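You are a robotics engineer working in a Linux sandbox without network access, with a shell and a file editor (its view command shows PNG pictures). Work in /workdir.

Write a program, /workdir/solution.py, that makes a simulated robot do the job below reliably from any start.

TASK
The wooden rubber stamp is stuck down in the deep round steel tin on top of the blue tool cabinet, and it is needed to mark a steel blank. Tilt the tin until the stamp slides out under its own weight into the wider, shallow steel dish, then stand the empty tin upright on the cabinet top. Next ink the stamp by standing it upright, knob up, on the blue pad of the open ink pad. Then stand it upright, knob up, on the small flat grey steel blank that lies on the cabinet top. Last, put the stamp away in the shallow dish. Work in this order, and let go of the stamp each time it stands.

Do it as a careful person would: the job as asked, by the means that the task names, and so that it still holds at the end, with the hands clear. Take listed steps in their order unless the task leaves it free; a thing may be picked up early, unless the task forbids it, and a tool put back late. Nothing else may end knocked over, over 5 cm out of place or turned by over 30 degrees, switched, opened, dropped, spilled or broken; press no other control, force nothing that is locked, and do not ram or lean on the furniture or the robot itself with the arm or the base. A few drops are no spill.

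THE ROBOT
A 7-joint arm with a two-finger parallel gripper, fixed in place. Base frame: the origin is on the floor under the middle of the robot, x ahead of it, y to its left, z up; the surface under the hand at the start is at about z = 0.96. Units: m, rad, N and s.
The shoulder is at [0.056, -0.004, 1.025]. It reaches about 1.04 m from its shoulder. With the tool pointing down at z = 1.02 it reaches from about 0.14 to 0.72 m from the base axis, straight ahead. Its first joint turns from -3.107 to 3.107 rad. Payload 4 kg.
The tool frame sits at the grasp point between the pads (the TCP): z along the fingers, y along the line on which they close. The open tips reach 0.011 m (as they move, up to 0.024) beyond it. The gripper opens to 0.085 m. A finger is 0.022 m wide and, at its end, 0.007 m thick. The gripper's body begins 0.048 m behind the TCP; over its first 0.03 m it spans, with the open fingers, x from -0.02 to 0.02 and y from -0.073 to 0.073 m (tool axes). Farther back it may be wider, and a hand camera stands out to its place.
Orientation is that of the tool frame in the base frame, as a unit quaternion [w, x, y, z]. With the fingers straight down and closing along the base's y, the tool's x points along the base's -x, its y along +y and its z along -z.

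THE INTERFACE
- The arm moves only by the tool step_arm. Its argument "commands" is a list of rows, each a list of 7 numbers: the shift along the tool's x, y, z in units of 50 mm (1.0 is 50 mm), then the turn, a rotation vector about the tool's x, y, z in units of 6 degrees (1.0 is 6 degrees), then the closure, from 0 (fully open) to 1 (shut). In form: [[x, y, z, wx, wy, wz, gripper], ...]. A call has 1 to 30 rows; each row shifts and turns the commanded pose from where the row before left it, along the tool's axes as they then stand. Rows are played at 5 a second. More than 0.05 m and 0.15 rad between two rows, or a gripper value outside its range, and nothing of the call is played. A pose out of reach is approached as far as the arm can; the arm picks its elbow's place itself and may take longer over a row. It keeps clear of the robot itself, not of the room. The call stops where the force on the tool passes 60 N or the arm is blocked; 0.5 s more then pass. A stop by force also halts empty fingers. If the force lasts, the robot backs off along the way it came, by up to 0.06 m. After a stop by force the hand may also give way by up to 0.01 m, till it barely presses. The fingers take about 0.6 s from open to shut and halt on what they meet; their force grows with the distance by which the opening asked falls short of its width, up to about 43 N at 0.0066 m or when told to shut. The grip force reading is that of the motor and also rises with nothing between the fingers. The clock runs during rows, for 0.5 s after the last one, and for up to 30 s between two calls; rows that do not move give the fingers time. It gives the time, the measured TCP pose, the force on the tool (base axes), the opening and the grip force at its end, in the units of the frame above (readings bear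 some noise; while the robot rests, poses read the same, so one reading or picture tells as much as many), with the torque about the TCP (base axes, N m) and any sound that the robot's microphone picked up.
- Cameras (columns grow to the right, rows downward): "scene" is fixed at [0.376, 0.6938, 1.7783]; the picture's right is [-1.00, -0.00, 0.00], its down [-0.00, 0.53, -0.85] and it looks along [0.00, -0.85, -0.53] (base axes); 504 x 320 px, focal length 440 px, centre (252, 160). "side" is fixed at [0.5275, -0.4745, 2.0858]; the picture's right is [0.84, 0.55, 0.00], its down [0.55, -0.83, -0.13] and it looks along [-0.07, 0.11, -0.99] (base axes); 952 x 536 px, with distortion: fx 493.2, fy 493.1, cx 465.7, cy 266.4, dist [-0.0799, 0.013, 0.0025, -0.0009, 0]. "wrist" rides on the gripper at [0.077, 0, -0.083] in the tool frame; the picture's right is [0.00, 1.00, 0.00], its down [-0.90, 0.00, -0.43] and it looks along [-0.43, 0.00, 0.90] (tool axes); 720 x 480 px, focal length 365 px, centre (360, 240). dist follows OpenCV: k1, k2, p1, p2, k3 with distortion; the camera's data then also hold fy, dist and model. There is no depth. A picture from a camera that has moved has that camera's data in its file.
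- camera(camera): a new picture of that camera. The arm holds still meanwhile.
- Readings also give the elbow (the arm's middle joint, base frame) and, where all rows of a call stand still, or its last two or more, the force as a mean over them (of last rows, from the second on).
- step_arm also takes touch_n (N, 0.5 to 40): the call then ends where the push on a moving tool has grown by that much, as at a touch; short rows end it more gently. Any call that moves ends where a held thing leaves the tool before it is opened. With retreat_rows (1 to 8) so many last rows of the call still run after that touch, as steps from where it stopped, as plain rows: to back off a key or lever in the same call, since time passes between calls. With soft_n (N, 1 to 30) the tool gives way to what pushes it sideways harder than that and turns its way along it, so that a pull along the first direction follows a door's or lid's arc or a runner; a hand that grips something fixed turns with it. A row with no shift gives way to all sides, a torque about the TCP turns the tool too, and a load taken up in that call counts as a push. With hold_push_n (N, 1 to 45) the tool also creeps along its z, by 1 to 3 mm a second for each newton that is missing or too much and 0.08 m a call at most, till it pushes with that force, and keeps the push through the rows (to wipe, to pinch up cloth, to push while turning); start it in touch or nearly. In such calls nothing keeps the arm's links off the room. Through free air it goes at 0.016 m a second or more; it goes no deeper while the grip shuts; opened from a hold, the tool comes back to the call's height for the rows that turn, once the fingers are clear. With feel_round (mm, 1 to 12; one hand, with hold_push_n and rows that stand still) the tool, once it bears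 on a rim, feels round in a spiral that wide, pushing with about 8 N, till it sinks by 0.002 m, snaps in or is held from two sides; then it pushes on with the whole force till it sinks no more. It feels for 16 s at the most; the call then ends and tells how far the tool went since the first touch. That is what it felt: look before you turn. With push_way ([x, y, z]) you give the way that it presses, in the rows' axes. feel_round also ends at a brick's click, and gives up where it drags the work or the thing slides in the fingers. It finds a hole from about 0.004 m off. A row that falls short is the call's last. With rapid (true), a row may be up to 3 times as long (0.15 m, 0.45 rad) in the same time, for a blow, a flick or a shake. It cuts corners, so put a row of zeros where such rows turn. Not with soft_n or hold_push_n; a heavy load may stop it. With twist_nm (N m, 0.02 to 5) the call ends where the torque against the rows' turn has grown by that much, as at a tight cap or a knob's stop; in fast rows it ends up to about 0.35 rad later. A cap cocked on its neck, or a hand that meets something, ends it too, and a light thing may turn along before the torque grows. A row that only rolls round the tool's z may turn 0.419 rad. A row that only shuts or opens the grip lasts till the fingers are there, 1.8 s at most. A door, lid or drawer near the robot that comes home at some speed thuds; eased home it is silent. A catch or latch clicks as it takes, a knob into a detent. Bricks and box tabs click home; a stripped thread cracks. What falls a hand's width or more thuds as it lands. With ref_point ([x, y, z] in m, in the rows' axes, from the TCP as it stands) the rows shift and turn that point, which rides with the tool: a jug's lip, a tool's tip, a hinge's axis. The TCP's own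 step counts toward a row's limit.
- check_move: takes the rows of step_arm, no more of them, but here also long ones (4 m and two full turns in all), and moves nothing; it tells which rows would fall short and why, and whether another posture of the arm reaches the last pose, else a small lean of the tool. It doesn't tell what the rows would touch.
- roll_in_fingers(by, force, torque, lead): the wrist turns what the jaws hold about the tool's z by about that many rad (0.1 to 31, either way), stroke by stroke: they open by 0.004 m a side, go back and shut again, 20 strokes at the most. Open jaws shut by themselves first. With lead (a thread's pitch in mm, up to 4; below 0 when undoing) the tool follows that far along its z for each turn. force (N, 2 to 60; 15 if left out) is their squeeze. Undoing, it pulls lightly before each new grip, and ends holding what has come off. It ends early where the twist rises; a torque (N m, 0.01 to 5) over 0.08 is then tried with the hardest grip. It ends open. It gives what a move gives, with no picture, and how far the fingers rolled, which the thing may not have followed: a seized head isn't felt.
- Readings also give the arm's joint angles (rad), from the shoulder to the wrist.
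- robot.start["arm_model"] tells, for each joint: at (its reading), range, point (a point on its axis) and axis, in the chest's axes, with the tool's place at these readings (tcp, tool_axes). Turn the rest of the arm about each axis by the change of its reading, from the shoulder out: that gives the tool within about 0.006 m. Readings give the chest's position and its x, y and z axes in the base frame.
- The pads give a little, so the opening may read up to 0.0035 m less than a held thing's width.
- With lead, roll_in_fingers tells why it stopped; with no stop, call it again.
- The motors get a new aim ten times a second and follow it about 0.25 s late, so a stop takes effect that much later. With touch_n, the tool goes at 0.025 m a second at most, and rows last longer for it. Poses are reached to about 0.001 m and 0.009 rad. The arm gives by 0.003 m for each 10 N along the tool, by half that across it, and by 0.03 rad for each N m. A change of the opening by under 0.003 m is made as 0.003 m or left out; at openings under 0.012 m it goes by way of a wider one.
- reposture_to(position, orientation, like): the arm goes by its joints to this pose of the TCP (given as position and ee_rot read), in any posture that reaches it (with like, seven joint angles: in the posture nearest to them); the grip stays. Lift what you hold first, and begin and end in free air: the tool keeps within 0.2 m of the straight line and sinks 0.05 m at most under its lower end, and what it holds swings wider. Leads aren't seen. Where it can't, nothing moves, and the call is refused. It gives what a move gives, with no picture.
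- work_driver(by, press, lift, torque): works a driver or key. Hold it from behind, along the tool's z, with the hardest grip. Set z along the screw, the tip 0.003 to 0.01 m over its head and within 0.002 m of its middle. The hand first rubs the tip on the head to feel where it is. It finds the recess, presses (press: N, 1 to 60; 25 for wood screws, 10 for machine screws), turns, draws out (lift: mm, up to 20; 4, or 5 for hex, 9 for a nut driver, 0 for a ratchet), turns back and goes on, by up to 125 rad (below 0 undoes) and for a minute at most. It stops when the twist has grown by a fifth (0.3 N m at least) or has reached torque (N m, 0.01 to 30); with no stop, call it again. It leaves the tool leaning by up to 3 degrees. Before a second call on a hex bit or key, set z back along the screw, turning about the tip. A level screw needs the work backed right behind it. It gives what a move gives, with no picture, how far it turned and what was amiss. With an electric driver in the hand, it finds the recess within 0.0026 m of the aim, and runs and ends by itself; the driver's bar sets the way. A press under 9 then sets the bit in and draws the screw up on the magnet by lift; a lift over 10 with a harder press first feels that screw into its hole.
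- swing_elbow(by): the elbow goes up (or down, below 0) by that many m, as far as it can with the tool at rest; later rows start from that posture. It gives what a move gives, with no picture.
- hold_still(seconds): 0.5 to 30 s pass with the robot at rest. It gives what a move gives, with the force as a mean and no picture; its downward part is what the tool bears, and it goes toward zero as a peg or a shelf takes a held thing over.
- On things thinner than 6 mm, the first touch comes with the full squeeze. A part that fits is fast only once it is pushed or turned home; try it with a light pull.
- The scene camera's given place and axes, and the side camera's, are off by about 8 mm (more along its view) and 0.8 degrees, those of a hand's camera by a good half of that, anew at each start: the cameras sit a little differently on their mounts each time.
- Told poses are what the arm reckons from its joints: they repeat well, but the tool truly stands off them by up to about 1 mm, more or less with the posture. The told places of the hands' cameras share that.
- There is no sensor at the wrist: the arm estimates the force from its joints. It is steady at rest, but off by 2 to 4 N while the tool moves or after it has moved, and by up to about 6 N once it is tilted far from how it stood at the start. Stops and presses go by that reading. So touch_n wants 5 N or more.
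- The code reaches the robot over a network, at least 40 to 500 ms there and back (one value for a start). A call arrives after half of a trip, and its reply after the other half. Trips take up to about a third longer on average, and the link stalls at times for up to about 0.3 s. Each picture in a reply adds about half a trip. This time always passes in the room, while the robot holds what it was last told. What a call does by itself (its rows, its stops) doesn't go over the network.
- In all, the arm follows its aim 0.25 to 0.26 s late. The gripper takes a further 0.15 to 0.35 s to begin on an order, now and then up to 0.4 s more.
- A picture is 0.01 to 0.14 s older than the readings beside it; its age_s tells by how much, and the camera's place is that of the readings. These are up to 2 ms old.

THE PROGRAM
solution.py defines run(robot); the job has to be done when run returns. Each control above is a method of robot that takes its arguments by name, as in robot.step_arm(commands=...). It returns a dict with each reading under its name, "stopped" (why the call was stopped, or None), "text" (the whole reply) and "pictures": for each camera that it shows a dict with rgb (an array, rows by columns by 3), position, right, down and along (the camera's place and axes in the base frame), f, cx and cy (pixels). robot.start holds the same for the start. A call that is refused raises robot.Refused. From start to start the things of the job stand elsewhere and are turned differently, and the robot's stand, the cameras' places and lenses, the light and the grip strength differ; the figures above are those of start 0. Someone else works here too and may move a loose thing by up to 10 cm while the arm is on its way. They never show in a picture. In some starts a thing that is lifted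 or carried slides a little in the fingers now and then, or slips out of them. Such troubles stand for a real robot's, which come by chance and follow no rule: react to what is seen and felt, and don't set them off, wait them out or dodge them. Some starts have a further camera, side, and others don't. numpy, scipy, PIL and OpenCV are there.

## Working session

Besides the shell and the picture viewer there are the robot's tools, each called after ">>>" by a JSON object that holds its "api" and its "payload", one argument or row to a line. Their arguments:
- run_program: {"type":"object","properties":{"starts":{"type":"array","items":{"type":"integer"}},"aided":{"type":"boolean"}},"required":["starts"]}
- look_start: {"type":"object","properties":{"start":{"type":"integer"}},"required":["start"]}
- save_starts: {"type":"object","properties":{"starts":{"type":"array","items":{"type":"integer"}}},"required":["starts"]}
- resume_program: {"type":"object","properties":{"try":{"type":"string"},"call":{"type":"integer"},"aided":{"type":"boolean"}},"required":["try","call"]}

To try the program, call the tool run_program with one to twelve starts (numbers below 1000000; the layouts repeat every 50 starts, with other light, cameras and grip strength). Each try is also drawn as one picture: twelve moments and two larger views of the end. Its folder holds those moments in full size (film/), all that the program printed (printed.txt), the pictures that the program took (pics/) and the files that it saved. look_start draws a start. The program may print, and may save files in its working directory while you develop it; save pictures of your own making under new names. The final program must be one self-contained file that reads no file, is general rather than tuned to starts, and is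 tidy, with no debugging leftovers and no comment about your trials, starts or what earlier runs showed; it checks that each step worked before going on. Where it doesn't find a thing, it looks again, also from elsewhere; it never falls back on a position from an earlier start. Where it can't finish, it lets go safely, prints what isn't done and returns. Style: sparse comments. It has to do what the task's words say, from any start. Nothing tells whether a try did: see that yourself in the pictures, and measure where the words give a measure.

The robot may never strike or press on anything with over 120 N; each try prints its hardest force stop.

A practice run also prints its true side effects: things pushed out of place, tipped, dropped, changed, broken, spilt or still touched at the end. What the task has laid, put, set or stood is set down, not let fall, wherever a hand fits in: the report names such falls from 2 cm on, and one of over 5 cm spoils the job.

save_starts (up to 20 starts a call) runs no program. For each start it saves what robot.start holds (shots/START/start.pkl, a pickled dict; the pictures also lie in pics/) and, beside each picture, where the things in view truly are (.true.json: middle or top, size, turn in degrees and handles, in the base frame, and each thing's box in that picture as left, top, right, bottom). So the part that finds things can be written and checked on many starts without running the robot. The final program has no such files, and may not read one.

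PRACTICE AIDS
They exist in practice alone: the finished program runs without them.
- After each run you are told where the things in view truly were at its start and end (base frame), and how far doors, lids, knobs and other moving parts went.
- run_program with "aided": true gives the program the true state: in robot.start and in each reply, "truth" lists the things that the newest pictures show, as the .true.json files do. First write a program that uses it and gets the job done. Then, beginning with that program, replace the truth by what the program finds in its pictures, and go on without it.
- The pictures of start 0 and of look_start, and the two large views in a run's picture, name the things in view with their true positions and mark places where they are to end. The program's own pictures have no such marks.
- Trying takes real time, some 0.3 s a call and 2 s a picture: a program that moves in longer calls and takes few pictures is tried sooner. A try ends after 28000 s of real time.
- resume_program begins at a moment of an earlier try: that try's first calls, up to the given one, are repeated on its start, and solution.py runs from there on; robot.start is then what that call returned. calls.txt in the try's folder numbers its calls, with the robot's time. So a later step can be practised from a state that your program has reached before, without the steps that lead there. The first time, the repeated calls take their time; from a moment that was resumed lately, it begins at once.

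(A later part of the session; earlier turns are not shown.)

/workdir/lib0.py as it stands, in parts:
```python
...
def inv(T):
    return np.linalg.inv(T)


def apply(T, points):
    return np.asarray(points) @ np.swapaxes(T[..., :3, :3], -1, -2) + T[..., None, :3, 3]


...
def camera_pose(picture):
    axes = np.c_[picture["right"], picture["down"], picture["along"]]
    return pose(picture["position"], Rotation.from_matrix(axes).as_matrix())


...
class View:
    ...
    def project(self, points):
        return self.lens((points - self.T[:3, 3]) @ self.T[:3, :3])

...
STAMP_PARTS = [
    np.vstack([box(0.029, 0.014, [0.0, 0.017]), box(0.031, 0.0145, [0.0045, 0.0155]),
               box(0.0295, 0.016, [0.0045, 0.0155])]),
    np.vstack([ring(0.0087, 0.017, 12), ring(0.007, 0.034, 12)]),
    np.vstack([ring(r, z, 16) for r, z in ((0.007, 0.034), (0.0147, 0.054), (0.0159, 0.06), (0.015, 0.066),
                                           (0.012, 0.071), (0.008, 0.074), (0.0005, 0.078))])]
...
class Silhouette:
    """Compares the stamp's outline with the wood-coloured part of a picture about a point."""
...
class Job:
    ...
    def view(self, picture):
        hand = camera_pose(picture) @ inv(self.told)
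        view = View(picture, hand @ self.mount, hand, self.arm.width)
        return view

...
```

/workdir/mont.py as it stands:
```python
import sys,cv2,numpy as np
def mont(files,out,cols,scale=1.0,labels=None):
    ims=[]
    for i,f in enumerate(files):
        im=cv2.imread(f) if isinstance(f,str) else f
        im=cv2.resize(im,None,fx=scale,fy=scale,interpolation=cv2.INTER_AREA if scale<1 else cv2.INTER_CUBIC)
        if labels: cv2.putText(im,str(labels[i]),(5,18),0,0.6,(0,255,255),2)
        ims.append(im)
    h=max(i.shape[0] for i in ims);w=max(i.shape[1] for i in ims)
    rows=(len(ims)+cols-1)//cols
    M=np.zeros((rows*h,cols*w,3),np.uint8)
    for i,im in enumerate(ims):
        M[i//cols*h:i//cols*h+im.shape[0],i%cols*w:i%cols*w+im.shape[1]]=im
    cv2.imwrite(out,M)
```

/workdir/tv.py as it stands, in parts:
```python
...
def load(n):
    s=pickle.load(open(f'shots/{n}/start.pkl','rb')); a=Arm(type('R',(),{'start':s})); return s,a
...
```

```bash
cd /workdir; cut -c1-250 runs/009_start2/printed.txt | head -150; cat > vw.py <<'E'
import sys,glob,pickle,cv2,numpy as np
from mont import mont
def rd(k): return glob.glob(f'runs/{int(k):03d}_*')[0]
if __name__=='__main__':
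    d=rd(sys.argv[1]); fs=sorted(glob.glob(d+'/pics/*wrist.png'))
    fs=[f for f in fs if not f.split('/')[-1].startswith('000')]
    idx=[int(x) for x in sys.argv[2:]] or range(1,len(fs)+1)
    cols=5 if len(idx)>12 else 4 if len(idx)>6 else 3 if len(idx)>4 else 2
    mont([fs[i-1] for i in idx],'v/m1.png',cols,{5:.5,4:.62,3:.8,2:1}[cols],list(idx))
E
ls runs/009_start2/pics | head; python3 vw.py 9
```

```text
calibrated [-3.516, -3.195, 2.224, 2.238] 0.4480000138282776
STEP find the things 0.0
  choose plan_look 400 tried 1 comfort 0.228 cost 0.345
  move 15 t 5.1 at [0.337, -0.151, 1.222] miss 0.8 0.005 q [-0.29, -0.04, -0.09, 1.39, 0.32, 1.74, -1.9] dq 0.01 F [0.7, -0.6, -0.3] w 0.085
  move 15 t 9.2 at [0.382, -0.078, 1.22] miss 1.6 0.005 q [-0.03, -0.18, -0.33, 1.68, 0.63, 1.48, -1.36] dq 0.01 F [0.4, -0.5, -0.1] w 0.085
picture 1 ('p tin', [0.55, -0.175, 0.997], -90.0, 0, None) ('stamp', [0.55, -0.175, 1.003], -90.0, 0, [[0.55, -0.175, 1.025]])
  choose plan_look 399 tried 1 comfort 0.341 cost 0.282
  move 17 t 14.5 at [0.474, -0.361, 1.221] miss 1.6 0.003 q [-0.33, 0.46, 0.03, 0.93, 0.68, 1.65, -1.38] dq 0.05 F [0.8, -0.2, -1.5] w 0.085
picture 2 ('p tin', [0.55, -0.175, 0.997], -90.0, 0, None) ('stamp', [0.55, -0.175, 1.003], -90.0, 0, [[0.55, -0.175, 1.025]])
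calibrated [-3.484, -3.081, 0.756, 7.356] 0.503000020980835
mat [59.60499954223633, 63.46900177001953, 64.48200225830078]
cabinet [0.48, -0.366] -90.0
  find tape [0.639, -0.087] 0.0 0.348
  find tape [0.609, -0.525] 0.0 0.936
  find pad [0.364, -0.535] 75.0 0.754
  find pad [0.366, -0.535] 75.0 0.975
  find dish [0.498, -0.333] 0.0 0.976
  find dish [0.498, -0.333] 0.0 0.982
  find tin [0.549, -0.177] 0.0 0.978
  find tin [0.348, -0.363] 0.0 0.358
  find blank [0.346, -0.343] 133.0 0.963
  find blank [0.349, -0.343] 131.0 0.758
STEP pour the stamp into the dish 14.5
  choose plan_look 400 tried 1 comfort 0.486 cost 0.041
  move 12 t 28.6 at [0.544, -0.147, 1.17] miss 0.2 0.005 q [-0.11, 0.43, -0.13, 1.01, 0.5, 1.7, -1.52] dq 0.01 F [-0.3, -0.4, -1.2] w 0.085
picture 3 ('p tin', [0.55, -0.175, 0.997], -90.0, 0, None) ('stamp', [0.55, -0.175, 1.003], -90.0, 0, [[0.55, -0.175, 1.025]])
  find dish [0.499, -0.329] 0.0 0.836
  find tin [0.55, -0.176] 0.0 0.979
  find blank [0.347, -0.344] 133.0 0.967
  find tin [0.55, -0.176] 0.0 0.979
  choose plan_pinch 71 tried 1 comfort 0.373 cost 0.102
  move 8 t 32.7 at [0.5, -0.159, 1.108] miss 0.7 0.003 q [0.13, 0.52, -0.04, 1.35, 0.83, 1.7, -2.06] dq 0.03 F [1.1, -2.6, 0.3] w 0.085
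  grip 0.03 0.03 0.0 [0.7, -2.2, 0.3] [('mean force', [0.68, -2.23, 0.27])]
picture 4 ('p tin', [0.55, -0.175, 0.997], -90.0, 0, None) ('stamp', [0.55, -0.175, 1.003], -90.0, 0, [[0.55, -0.175, 1.025]])
  find tin [0.549, -0.176] 0.0 0.993
  move 2 t 36.8 at [0.499, -0.158, 1.067] miss 0.8 0.002 q [0.13, 0.55, -0.03, 1.43, 0.82, 1.62, -2.15] dq 0.01 F [1.8, -1.6, 1.0] w 0.03
  move 5 t 38.9 at [0.5, -0.159, 1.038] miss 0.5 0.001 q [0.13, 0.58, -0.02, 1.48, 0.82, 1.57, -2.21] dq 0.01 F [0.9, -1.9, 1.2] w 0.03
  grip 0.0 0.007 40.6 [0.2, -1.6, 1.3] [('mean force', [0.55, -1.68, 1.21])]
  move 4 t 42.5 at [0.498, -0.159, 1.068] miss 0.9 0.003 q [0.14, 0.55, -0.02, 1.43, 0.81, 1.62, -2.14] dq 0.01 F [1.1, -2.4, -0.7] w 0.007
picture 5 ('p tin', [0.547, -0.178, 1.028], -94.0, 1, None) ('stamp', [0.547, -0.177, 1.033], -94.0, 1, [[0.546, -0.177, 1.055]])
  tin fit [0.096, -0.401, 1.326] [-0.036, 0.988, 1.354] 0.97 centre [0.548, -0.178, 1.027] 1.594
  choose plan_look 240 tried 1 comfort 0.561 cost 0.662
  move 8 t 46.2 at [0.57, -0.18, 1.143] miss 0.6 0.005 q [0.07, 0.51, -0.08, 1.23, 0.92, 1.58, -1.77] dq 0.02 F [0.5, -0.5, -1.6] w 0.007
picture 6 ('p tin', [0.621, -0.185, 1.103], -78.0, 1, None) ('stamp', [0.621, -0.184, 1.109], -78.0, 1, [[0.621, -0.184, 1.131]])
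  find tape [0.608, -0.525] 0.0 0.953
  find pad [0.365, -0.536] 75.0 0.843
  find dish [0.499, -0.332] 0.0 0.98
  find blank [0.347, -0.344] 133.0 0.964
  find dish [0.499, -0.332] 0.0 0.98
  choose plan_pour 34 tried 1 comfort 0.368 cost 0.114
  move 21 t 54.5 at [0.398, -0.389, 1.132] miss 1.2 0.008 q [-0.48, 0.3, 0.04, 1.4, 0.61, 1.3, -0.94] dq 0.03 F [-0.6, -0.5, -0.8] w 0.007
  move 20 t 59.6 at [0.485, -0.389, 1.117] miss 1.0 0.008 q [-0.44, 0.52, -0.16, 1.25, 0.91, 1.43, 0.37] dq 0.01 F [1.1, -1.6, -1.0] w 0.007
picture 7 ('p tin', [0.437, -0.374, 1.074], -44.0, 80, None) ('stamp', [0.439, -0.354, 1.05], -54.0, 90, [[0.457, -0.341, 1.05]])
  tin fit [0.114, -0.202, 1.939] [0.105, -0.705, -0.096] 0.966 centre [0.436, -0.376, 1.073] 80.569
  move 28 t 67.2 at [0.534, -0.348, 1.058] miss 0.8 0.004 q [-0.1, 0.91, -0.0, 1.34, 1.36, 1.7, 0.35] dq 0.01 F [-0.2, -2.2, 1.6] w 0.007
picture 8 ('p tin', [0.469, -0.355, 1.052], -98.0, 127, None) ('stamp', [0.481, -0.342, 1.005], -92.0, 133, [[0.497, -0.34, 0.99]])
  move 6 t 72.0 at [0.534, -0.348, 1.098] miss 0.7 0.004 q [-0.1, 0.85, 0.0, 1.31, 1.36, 1.71, 0.44] dq 0.01 F [-0.3, -1.8, -0.5] w 0.007
  move 25 t 78.0 at [0.389, -0.369, 1.163] miss 1.2 0.007 q [-0.33, 0.25, 0.09, 1.48, 0.77, 1.35, -1.38] dq 0.01 F [0.8, -1.5, -1.0] w 0.007
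  choose plan_look 235 tried 1 comfort 0.617 cost 0.697
  move 13 t 81.7 at [0.528, -0.163, 1.142] miss 1.0 0.005 q [0.05, 0.28, -0.16, 1.6, 0.97, 1.35, -1.76] dq 0.04 F [0.6, -0.2, -2.3] w 0.007
picture 9 ('p tin', [0.579, -0.155, 1.103], -63.0, 1, None) ('stamp', [0.521, -0.314, 0.995], 21.0, 105, [[0.531, -0.333, 0.989]])
  find tape [0.608, -0.525] 0.0 0.935
  find pad [0.365, -0.536] 75.0 0.868
  find dish [0.498, -0.332] 0.0 0.976
  find blank [0.347, -0.344] 133.0 0.968
  find dish [0.498, -0.332] 0.0 0.976
  stamp fit [[0.52, -0.321, 0.988], [0.53, -0.339, 0.982]] tilt 105.14 yaw 25.405 q 0.858 [3341.643, 3881.592, 2738.024]
STEP stand the tin on the cabinet 81.7
picture 10 ('p tin', [0.58, -0.155, 1.103], -63.0, 1, None) ('stamp', [0.521, -0.314, 0.995], 21.0, 105, [[0.531, -0.333, 0.989]])
  tin fit [-1.559, 0.551, -1.418] [-0.349, 1.343, 1.151] 0.973 centre [0.58, -0.155, 1.1] 1.525
  choose plan_set_down 424 tried 1 comfort 0.504 cost 0.792
  move 6 t 88.4 at [0.56, -0.136, 1.075] miss 0.6 0.006 q [0.1, 0.41, -0.16, 1.62, 1.0, 1.29, -1.89] dq 0.01 F [-1.0, -1.8, -1.0] w 0.007
picture 11 ('p tin', [0.61, -0.126, 1.035], -62.0, 2, None) ('stamp', [0.521, -0.314, 0.995], 21.0, 105, [[0.531, -0.333, 0.989]])
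  tin fit [-0.572, 0.507, -1.247] [0.102, 1.786, -0.169] 0.978 centre [0.609, -0.126, 1.033] 1.661
  move 2 t 90.6 at [0.56, -0.138, 1.064] miss 0.7 0.004 q [0.08, 0.42, -0.16, 1.62, 0.97, 1.26, -1.88] dq 0.01 F [0.6, -0.2, -1.2] w 0.007
  move 19 t 95.4 at [0.559, -0.138, 1.046] miss 1.4 0.004 q [0.08, 0.43, -0.15, 1.66, 0.99, 1.23, -1.92] dq 0.01 F [1.9, -1.9, -0.9] w 0.007
  move 18 t 98.6 at [0.559, -0.137, 1.039] miss 11.8 0.011 q [0.09, 0.44, -0.15, 1.68, 1.0, 1.22, -1.96] dq 0.02 F [0.7, -1.8, 0.9] w 0.007 stopped in row 11: the force on the tool changed by as much as was asked; the commanded pose now lies on the r
  touched at -0.247
  grip 0.03 0.03 0.2 [1.3, -1.2, 0.1] [('mean force', [1.22, -1.34, 0.1])]
  move 5 t 102.1 at [0.56, -0.137, 1.089] miss 1.1 0.003 q [0.08, 0.39, -0.15, 1.57, 0.95, 1.31, -1.82] dq 0.01 F [0.8, -2.1, -2.1] w 0.03
  grip 0.085 0.085 0.0 [0.8, -2.0, -0.8] [('mean force', [0.8, -1.97, -1.19])]
  choose plan_look 379 tried 1 comfort 0.522 cost 0.106
  move 10 t 107.1 at [0.598, -0.098, 1.17] miss 0.7 0.005 q [-0.06, 0.49, -0.22, 0.91, 0.53, 1.67, -1.36] dq 0.02 F [0.6, -0.6, -1.7] w 0.085
picture 12 ('p tin', [0.61, -0.129, 0.997], -62.0, 0, None) ('stamp', [0.521, -0.314, 0.995], 21.0, 105, [[0.531, -0.333, 0.989]])
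  find dish [0.498, -0.33] 0.0 0.727
  find tin [0.609, -0.13] 0.0 0.975
  find blank [0.352, -0.339] 125.0 0.552
  find tin [0.609, -0.13] 0.0 0.975
STEP ink the stamp 107.1
  choose plan_look 392 tried 1 comfort 0.63 cost 0.048
  move 12 t 112.1 at [0.521, -0.288, 1.094] miss 1.0 0.007 q [-0.36, 0.52, -0.07, 1.1, 0.46, 1.52, -1.56] dq 0.01 F [1.0, -1.0, -0.2] w 0.085
picture 13 ('p tin', [0.61, -0.129, 0.997], -62.0, 0, None) ('stamp', [0.521, -0.314, 0.995], 21.0, 105, [[0.531, -0.333, 0.989]])
  find dish [0.499, -0.331] 0.0 0.955
  find blank [0.347, -0.342] 133.0 0.97
  stamp fit [[0.52, -0.314, 0.995], [0.53, -0.333, 0.99]] tilt 102.743 yaw 143.683 q 0.885 [1918.26, 3032.629, 3422.15]
  choose plan_pick 3 tried 1 comfort 0.261 cost 4.349
  move 11 t 117.1 at [0.529, -0.336, 1.057] miss 1.8 0.003 q [-0.84, 0.85, -0.35, 0.59, 0.02, 1.85, -0.52] dq 0.03 F [0.8, 0.6, -0.7] w 0.085
  grip 0.046 0.046 0.1 [0.7, 0.7, -0.8] [('mean force', [0.72, 0.7, -0.82])]
picture 14 ('p tin', [0.61, -0.129, 0.997], -62.0, 0, None) ('stamp', [0.521, -0.314, 0.995], 21.0, 105, [[0.531, -0.333, 0.989]])
  stamp fit [[0.52, -0.314, 0.992], [0.529, -0.333, 0.988]] tilt 102.258 yaw 153.675 q 0.615 [6675.047]
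  move 1 t 120.6 at [0.529, -0.336, 1.04] miss 0.5 0.001 q [-0.85, 0.84, -0.35, 0.66, 0.02, 1.79, -0.52] dq 0.01 F [1.2, -0.6, 0.3] w 0.046
  move 6 t 123.0 at [0.529, -0.335, 1.004] miss 1.0 0.002 q [-0.87, 0.84, -0.38, 0.78, 0.04, 1.68, -0.52] dq 0.03 F [0.3, 0.3, -0.3] w 0.046
  grip 0.0 0.031 41.1 [0.2, 0.1, 0.1] [('mean force', [0.23, 0.18, -0.04])]
  move 4 t 126.9 at [0.529, -0.336, 1.034] miss 0.8 0.0 q [-0.86, 0.84, -0.38, 0.68, 0.04, 1.77, -0.52] dq 0.01 F [0.9, -0.4, -1.4] w 0.031
picture 15 ('p tin', [0.61, -0.129, 0.997], -62.0, 0, None) ('stamp', [0.521, -0.315, 1.024], 21.0, 105, [[0.531, -0.333, 1.019]])
  stamp fit [[0.519, -0.315, 1.025], [0.529, -0.333, 1.018]] tilt 110.258 yaw 142.738 q 0.537 [3290.032, 3237.275, 3059.363, 3229.701, 2776.6]
  choose plan_set_down 0 tried 1 comfort 0.0 cost inf
  choose plan_set_down 0 tried 1 comfort 0.0 cost inf
  choose plan_set_down 6 tried 1 comfort 0.384 cost 1.529
  choose plan_look 392 tried 1 comfort 0.521 cost 0.432
  move 15 t 132.0 at [0.464, -0.22, 1.198] miss 1.0 0.004 q [-0.49, 0.18, -0.3, 1.26, 0.44, 1.5, -1.1] dq 0.02 F [0.5, -0.9, -2.4] w 0.031
picture 16 ('p tin', [0.61, -0.129, 0.997], -62.0, 0, None) ('stamp', [0.461, -0.208, 1.175], 21.0, 67, [[0.466, -0.228, 1.184]])
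  find dish [0.498, -0.333] 0.0 0.981
  find tin [0.608, -0.132] 0.0 0.61
  find blank [0.346, -0.344] 133.0 0.966
  find dish [0.498, -0.333] 0.0 0.981
  choose plan_set_down 0 tried 1 comfort 0.0 cost inf
  choose plan_set_down 0 tried 1 comfort 0.0 cost inf
  choose plan_set_down 6 tried 1 comfort 0.394 cost 1.565
  move 28 t 140.1 at [0.472, -0.34, 1.041] miss 1.6 0.007 q [-0.69, 0.32, -0.04, 1.54, 0.08, 0.95, -2.2] dq 0.01 F [1.1, 0.5, 0.2] w 0.031
picture 17 ('p tin', [0.61, -0.129, 0.997], -62.0, 0, None) ('stamp', [0.494, -0.337, 1.029], -76.0, 99, [[0.474, -0.344, 1.026]])
  stamp fit [[0.474, -0.336, 1.044], [0.475, -0.343, 1.023]] tilt 160.569 yaw 34.108 q 0.347 [3655.011, 3509.757, 3510.573, 3663.665, 3193.878]
the stamp is not seen in the fingers
picture 18 ('p tin', [0.61, -0.129, 0.997], -62.0, 0, None) ('stamp', [0.494, -0.337, 1.029], -76.0, 99, [[0.474, -0.344, 1.026]])
  stamp fit [[0.475, -0.336, 1.044], [0.475, -0.343, 1.023]] tilt 160.613 yaw 33.627 q 0.35 [3655.337, 3509.658, 3511.763, 3664.33, 3195.772]
the stamp is not seen in the fingers
picture 19 ('p tin', [0.61, -0.129, 0.997], -62.0, 0, None) ('stamp', [0.494, -0.337, 1.029], -76.0, 99, [[0.474, -0.344, 1.026]])
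  stamp fit [[0.475, -0.336, 1.044], [0.475, -0.343, 1.023]] tilt 160.566 yaw 33.53 q 0.352 [3653.17, 3505.969, 3509.354, 3661.316, 3194.182]
the stamp is not seen in the fingers
picture 20 ('p tin', [0.61, -0.129, 0.997], -62.0, 0, None) ('stamp', [0.494, -0.337, 1.029], -76.0, 99, [[0.474, -0.344, 1.026]])
  stamp fit [[0.474, -0.336, 1.044], [0.475, -0.343, 1.024]] tilt 160.702 yaw 33.968 q 0.342 [3648.726, 3502.498, 3505.369, 3658.787, 3189.801]
the stamp is not seen in the fingers
picture 21 ('p tin', [0.61, -0.129, 0.997], -62.0, 0, None) ('stamp', [0.494, -0.337, 1.029], -76.0, 99, [[0.474, -0.344, 1.026]])
  stamp fit [[0.474, -0.336, 1.044], [0.475, -0.343, 1.023]] tilt 160.59 yaw 34.084 q 0.346 [3652.902, 3507.345, 3510.356, 3661.572, 3195.256]
the stamp is not seen in the fingers
picture 22 ('p tin', [0.61, -0.129, 0.997], -62.0, 0, None) ('stamp', [0.494, -0.337, 1.029], -76.0, 99, [[0.474, -0.344, 1.026]])
  stamp fit [[0.474, -0.336, 1.044], [0.475, -0.343, 1.023]] tilt 160.592 yaw 34.082 q 0.346 [3652.594, 3506.992, 3509.859, 3661.178, 3192.104]
the stamp is not seen in the fingers
picture 23 ('p tin', [0.61, -0.129, 0.997], -62.0, 0, None) ('stamp', [0.494, -0.337, 1.029], -76.0, 99, [[0.474, -0.344, 1.026]])
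  stamp fit [[0.474, -0.336, 1.044], [0.475, -0.343, 1.023]] tilt 160.595 yaw 34.084 q 0.345 [3649.992, 3503.171, 3505.281, 3657.704, 3190.559]
the stamp is not seen in the fingers
picture 24 ('p tin', [0.61, -0.129, 0.997], -62.0, 0, None) ('stamp', [0.494, -0.337, 1.029], -76.0, 99, [[0.474, -0.344, 1.026]])
  stamp fit [[0.474, -0.336, 1.044], [0.475, -0.343, 1.023]] tilt 160.532 yaw 33.681 q 0.345 [3652.554, 3505.246, 3507.497, 3659.208, 3191.607]
  move 22 t 153.0 at [0.472, -0.339, 1.005] miss 28.9 0.004 q [-0.71, 0.35, -0.07, 1.63, 0.1, 0.83, -2.22] dq 0.08 F [0.6, 0.2, -1.3] w 0.031 stopped in row 16: the force on the tool changed by as much as was asked; the commanded pose now lies on the
  grip 0.046 0.046 0.0 [0.6, 0.2, -2.2] [('mean force', [0.66, 0.16, -2.12])]
  move 4 t 156.3 at [0.472, -0.339, 1.106] miss 0.7 0.0 q [-0.7, 0.29, -0.05, 1.38, 0.07, 1.14, -2.18] dq 0.03 F [1.0, 0.3, -1.2] w 0.046
Not done: ink the stamp; stand the stamp on the blank; put the stamp in the dish
000_scene.json
000_scene.png
000_side.json
000_side.png
000_wrist.json
000_wrist.png
004_wrist.json
004_wrist.png
007_wrist.json
007_wrist.png
```

View /workdir/v/m1.png

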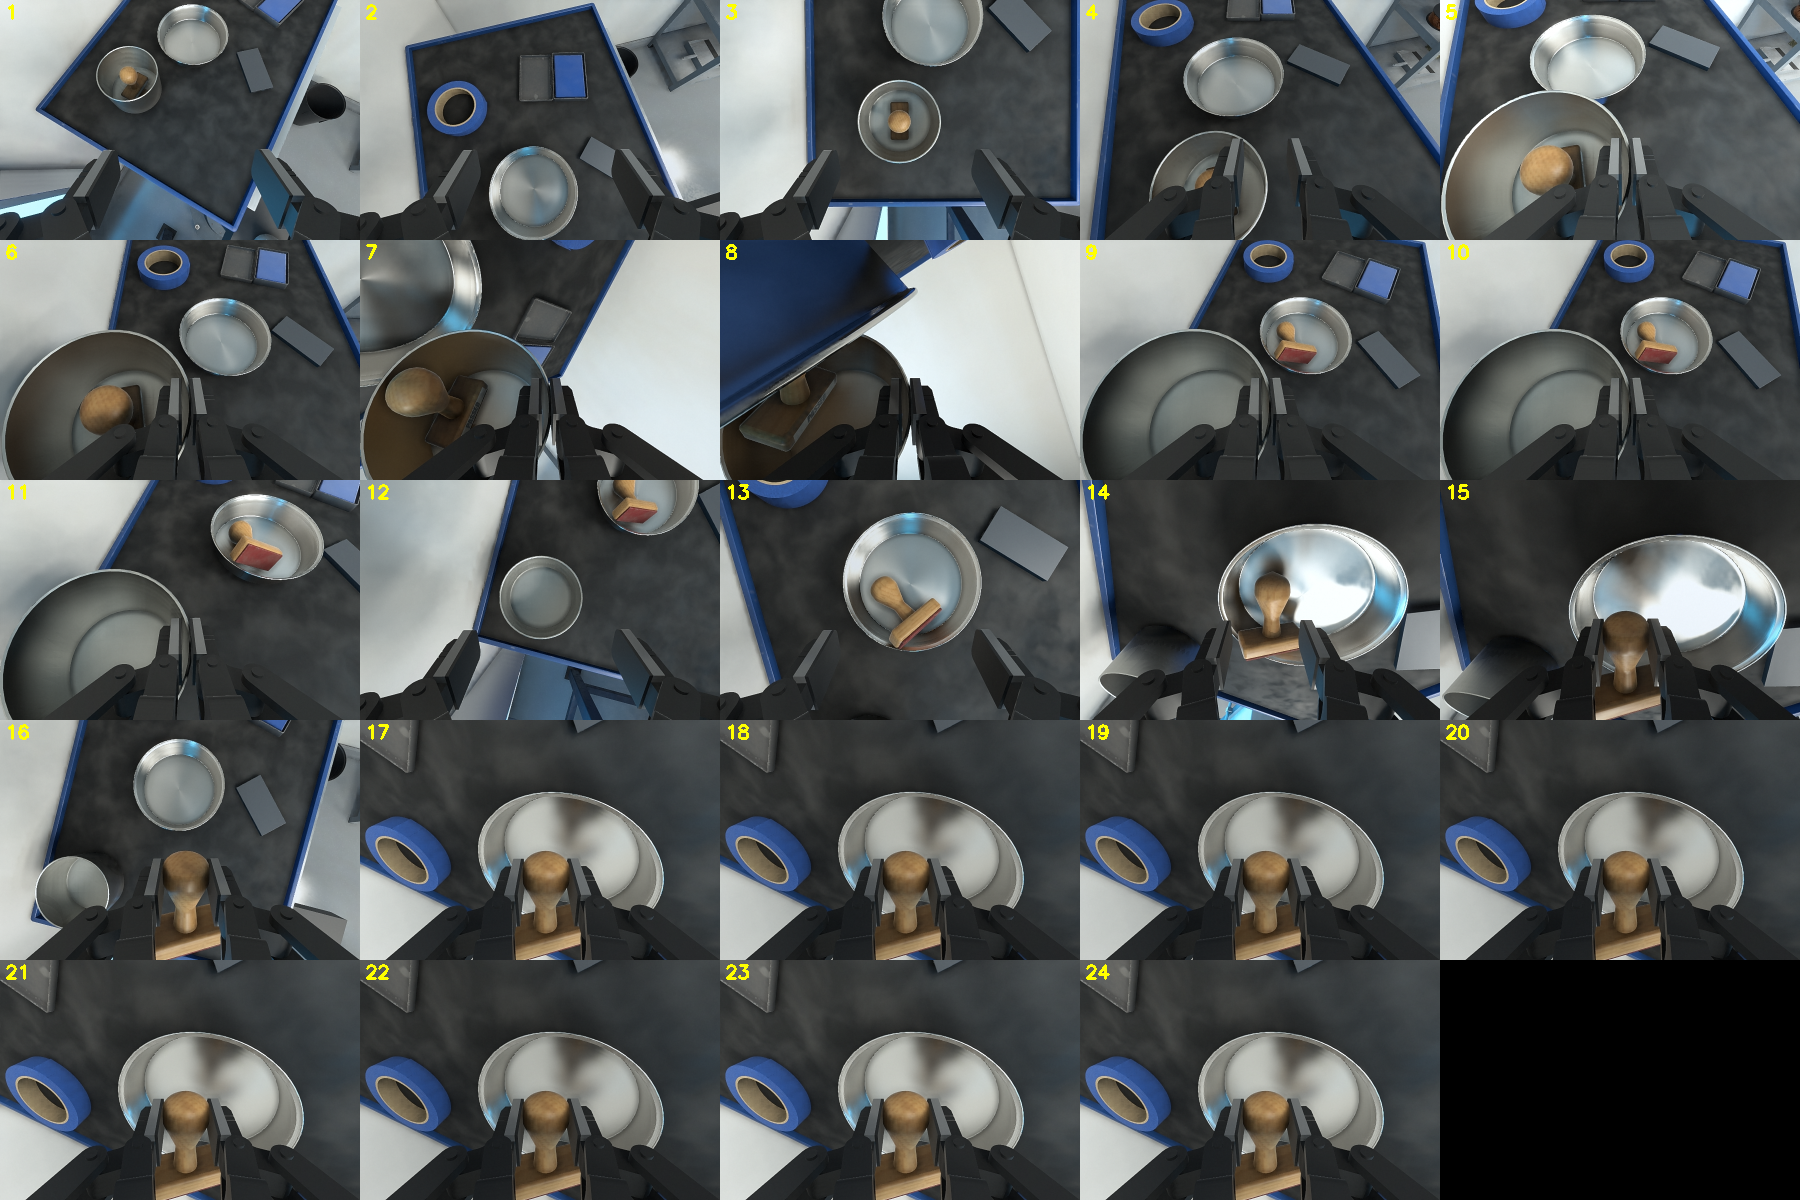

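```bash
cd /workdir; cat > sv.py <<'E'
import lib0
from lib0 import *
from mont import mont
from vw import rd
def shots(k): return pickle.load(open(rd(k)+'/shots.pkl','rb'))
def V(x):
    pic,mount,told,width=x[:4]
    hand=camera_pose(pic)@inv(told); return View(pic,hand@mount,hand,width)
def tr(x,name='rubber stamp'):
    return next((t for t in x[6] or [] if t['name']==name),None)
def draw(view,T=None,pts=None,mask=True,im=None,col=(0,255,0)):
    if im is None: im=view.rgb[...,::-1].astype(np.uint8).copy()
    if mask: cv2.drawContours(im,cv2.findContours((view.free>0).astype(np.uint8),cv2.RETR_LIST,cv2.CHAIN_APPROX_NONE)[0],-1,(255,0,255),1)
    if T is not None:
      for part in (STAMP_PARTS if pts is None else [pts]):
        uv=view.project(apply(T,part))
        if pts is None: cv2.polylines(im,[cv2.convexHull((uv*16).astype(np.int32))],True,col,1,cv2.LINE_AA,4)
        else:
            for p in uv: cv2.circle(im,(int(p[0]),int(p[1])),1,col,-1)
    return im
def ev(s): return cv2.cvtColor(((s.evidence+1)*127).astype(np.uint8),cv2.COLOR_GRAY2BGR)
E
cat > t9.py <<'E'
from sv import *
S=shots(9); ims=[]
for i in (15,16,17):
    x=S[i-1]; v=V(x); g=v.hand@x[5]; ims.append(cv2.resize(draw(v,g)[160:,200:520],None,fx=2,fy=2))
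    s=Silhouette(v,x[7],(g@[0,0,.045,1])[:3]); ims.append(cv2.resize(ev(s),(640,640)))
mont(ims,'v/m1.png',3,1)
E
python3 t9.py
```

```text
(no output)
```

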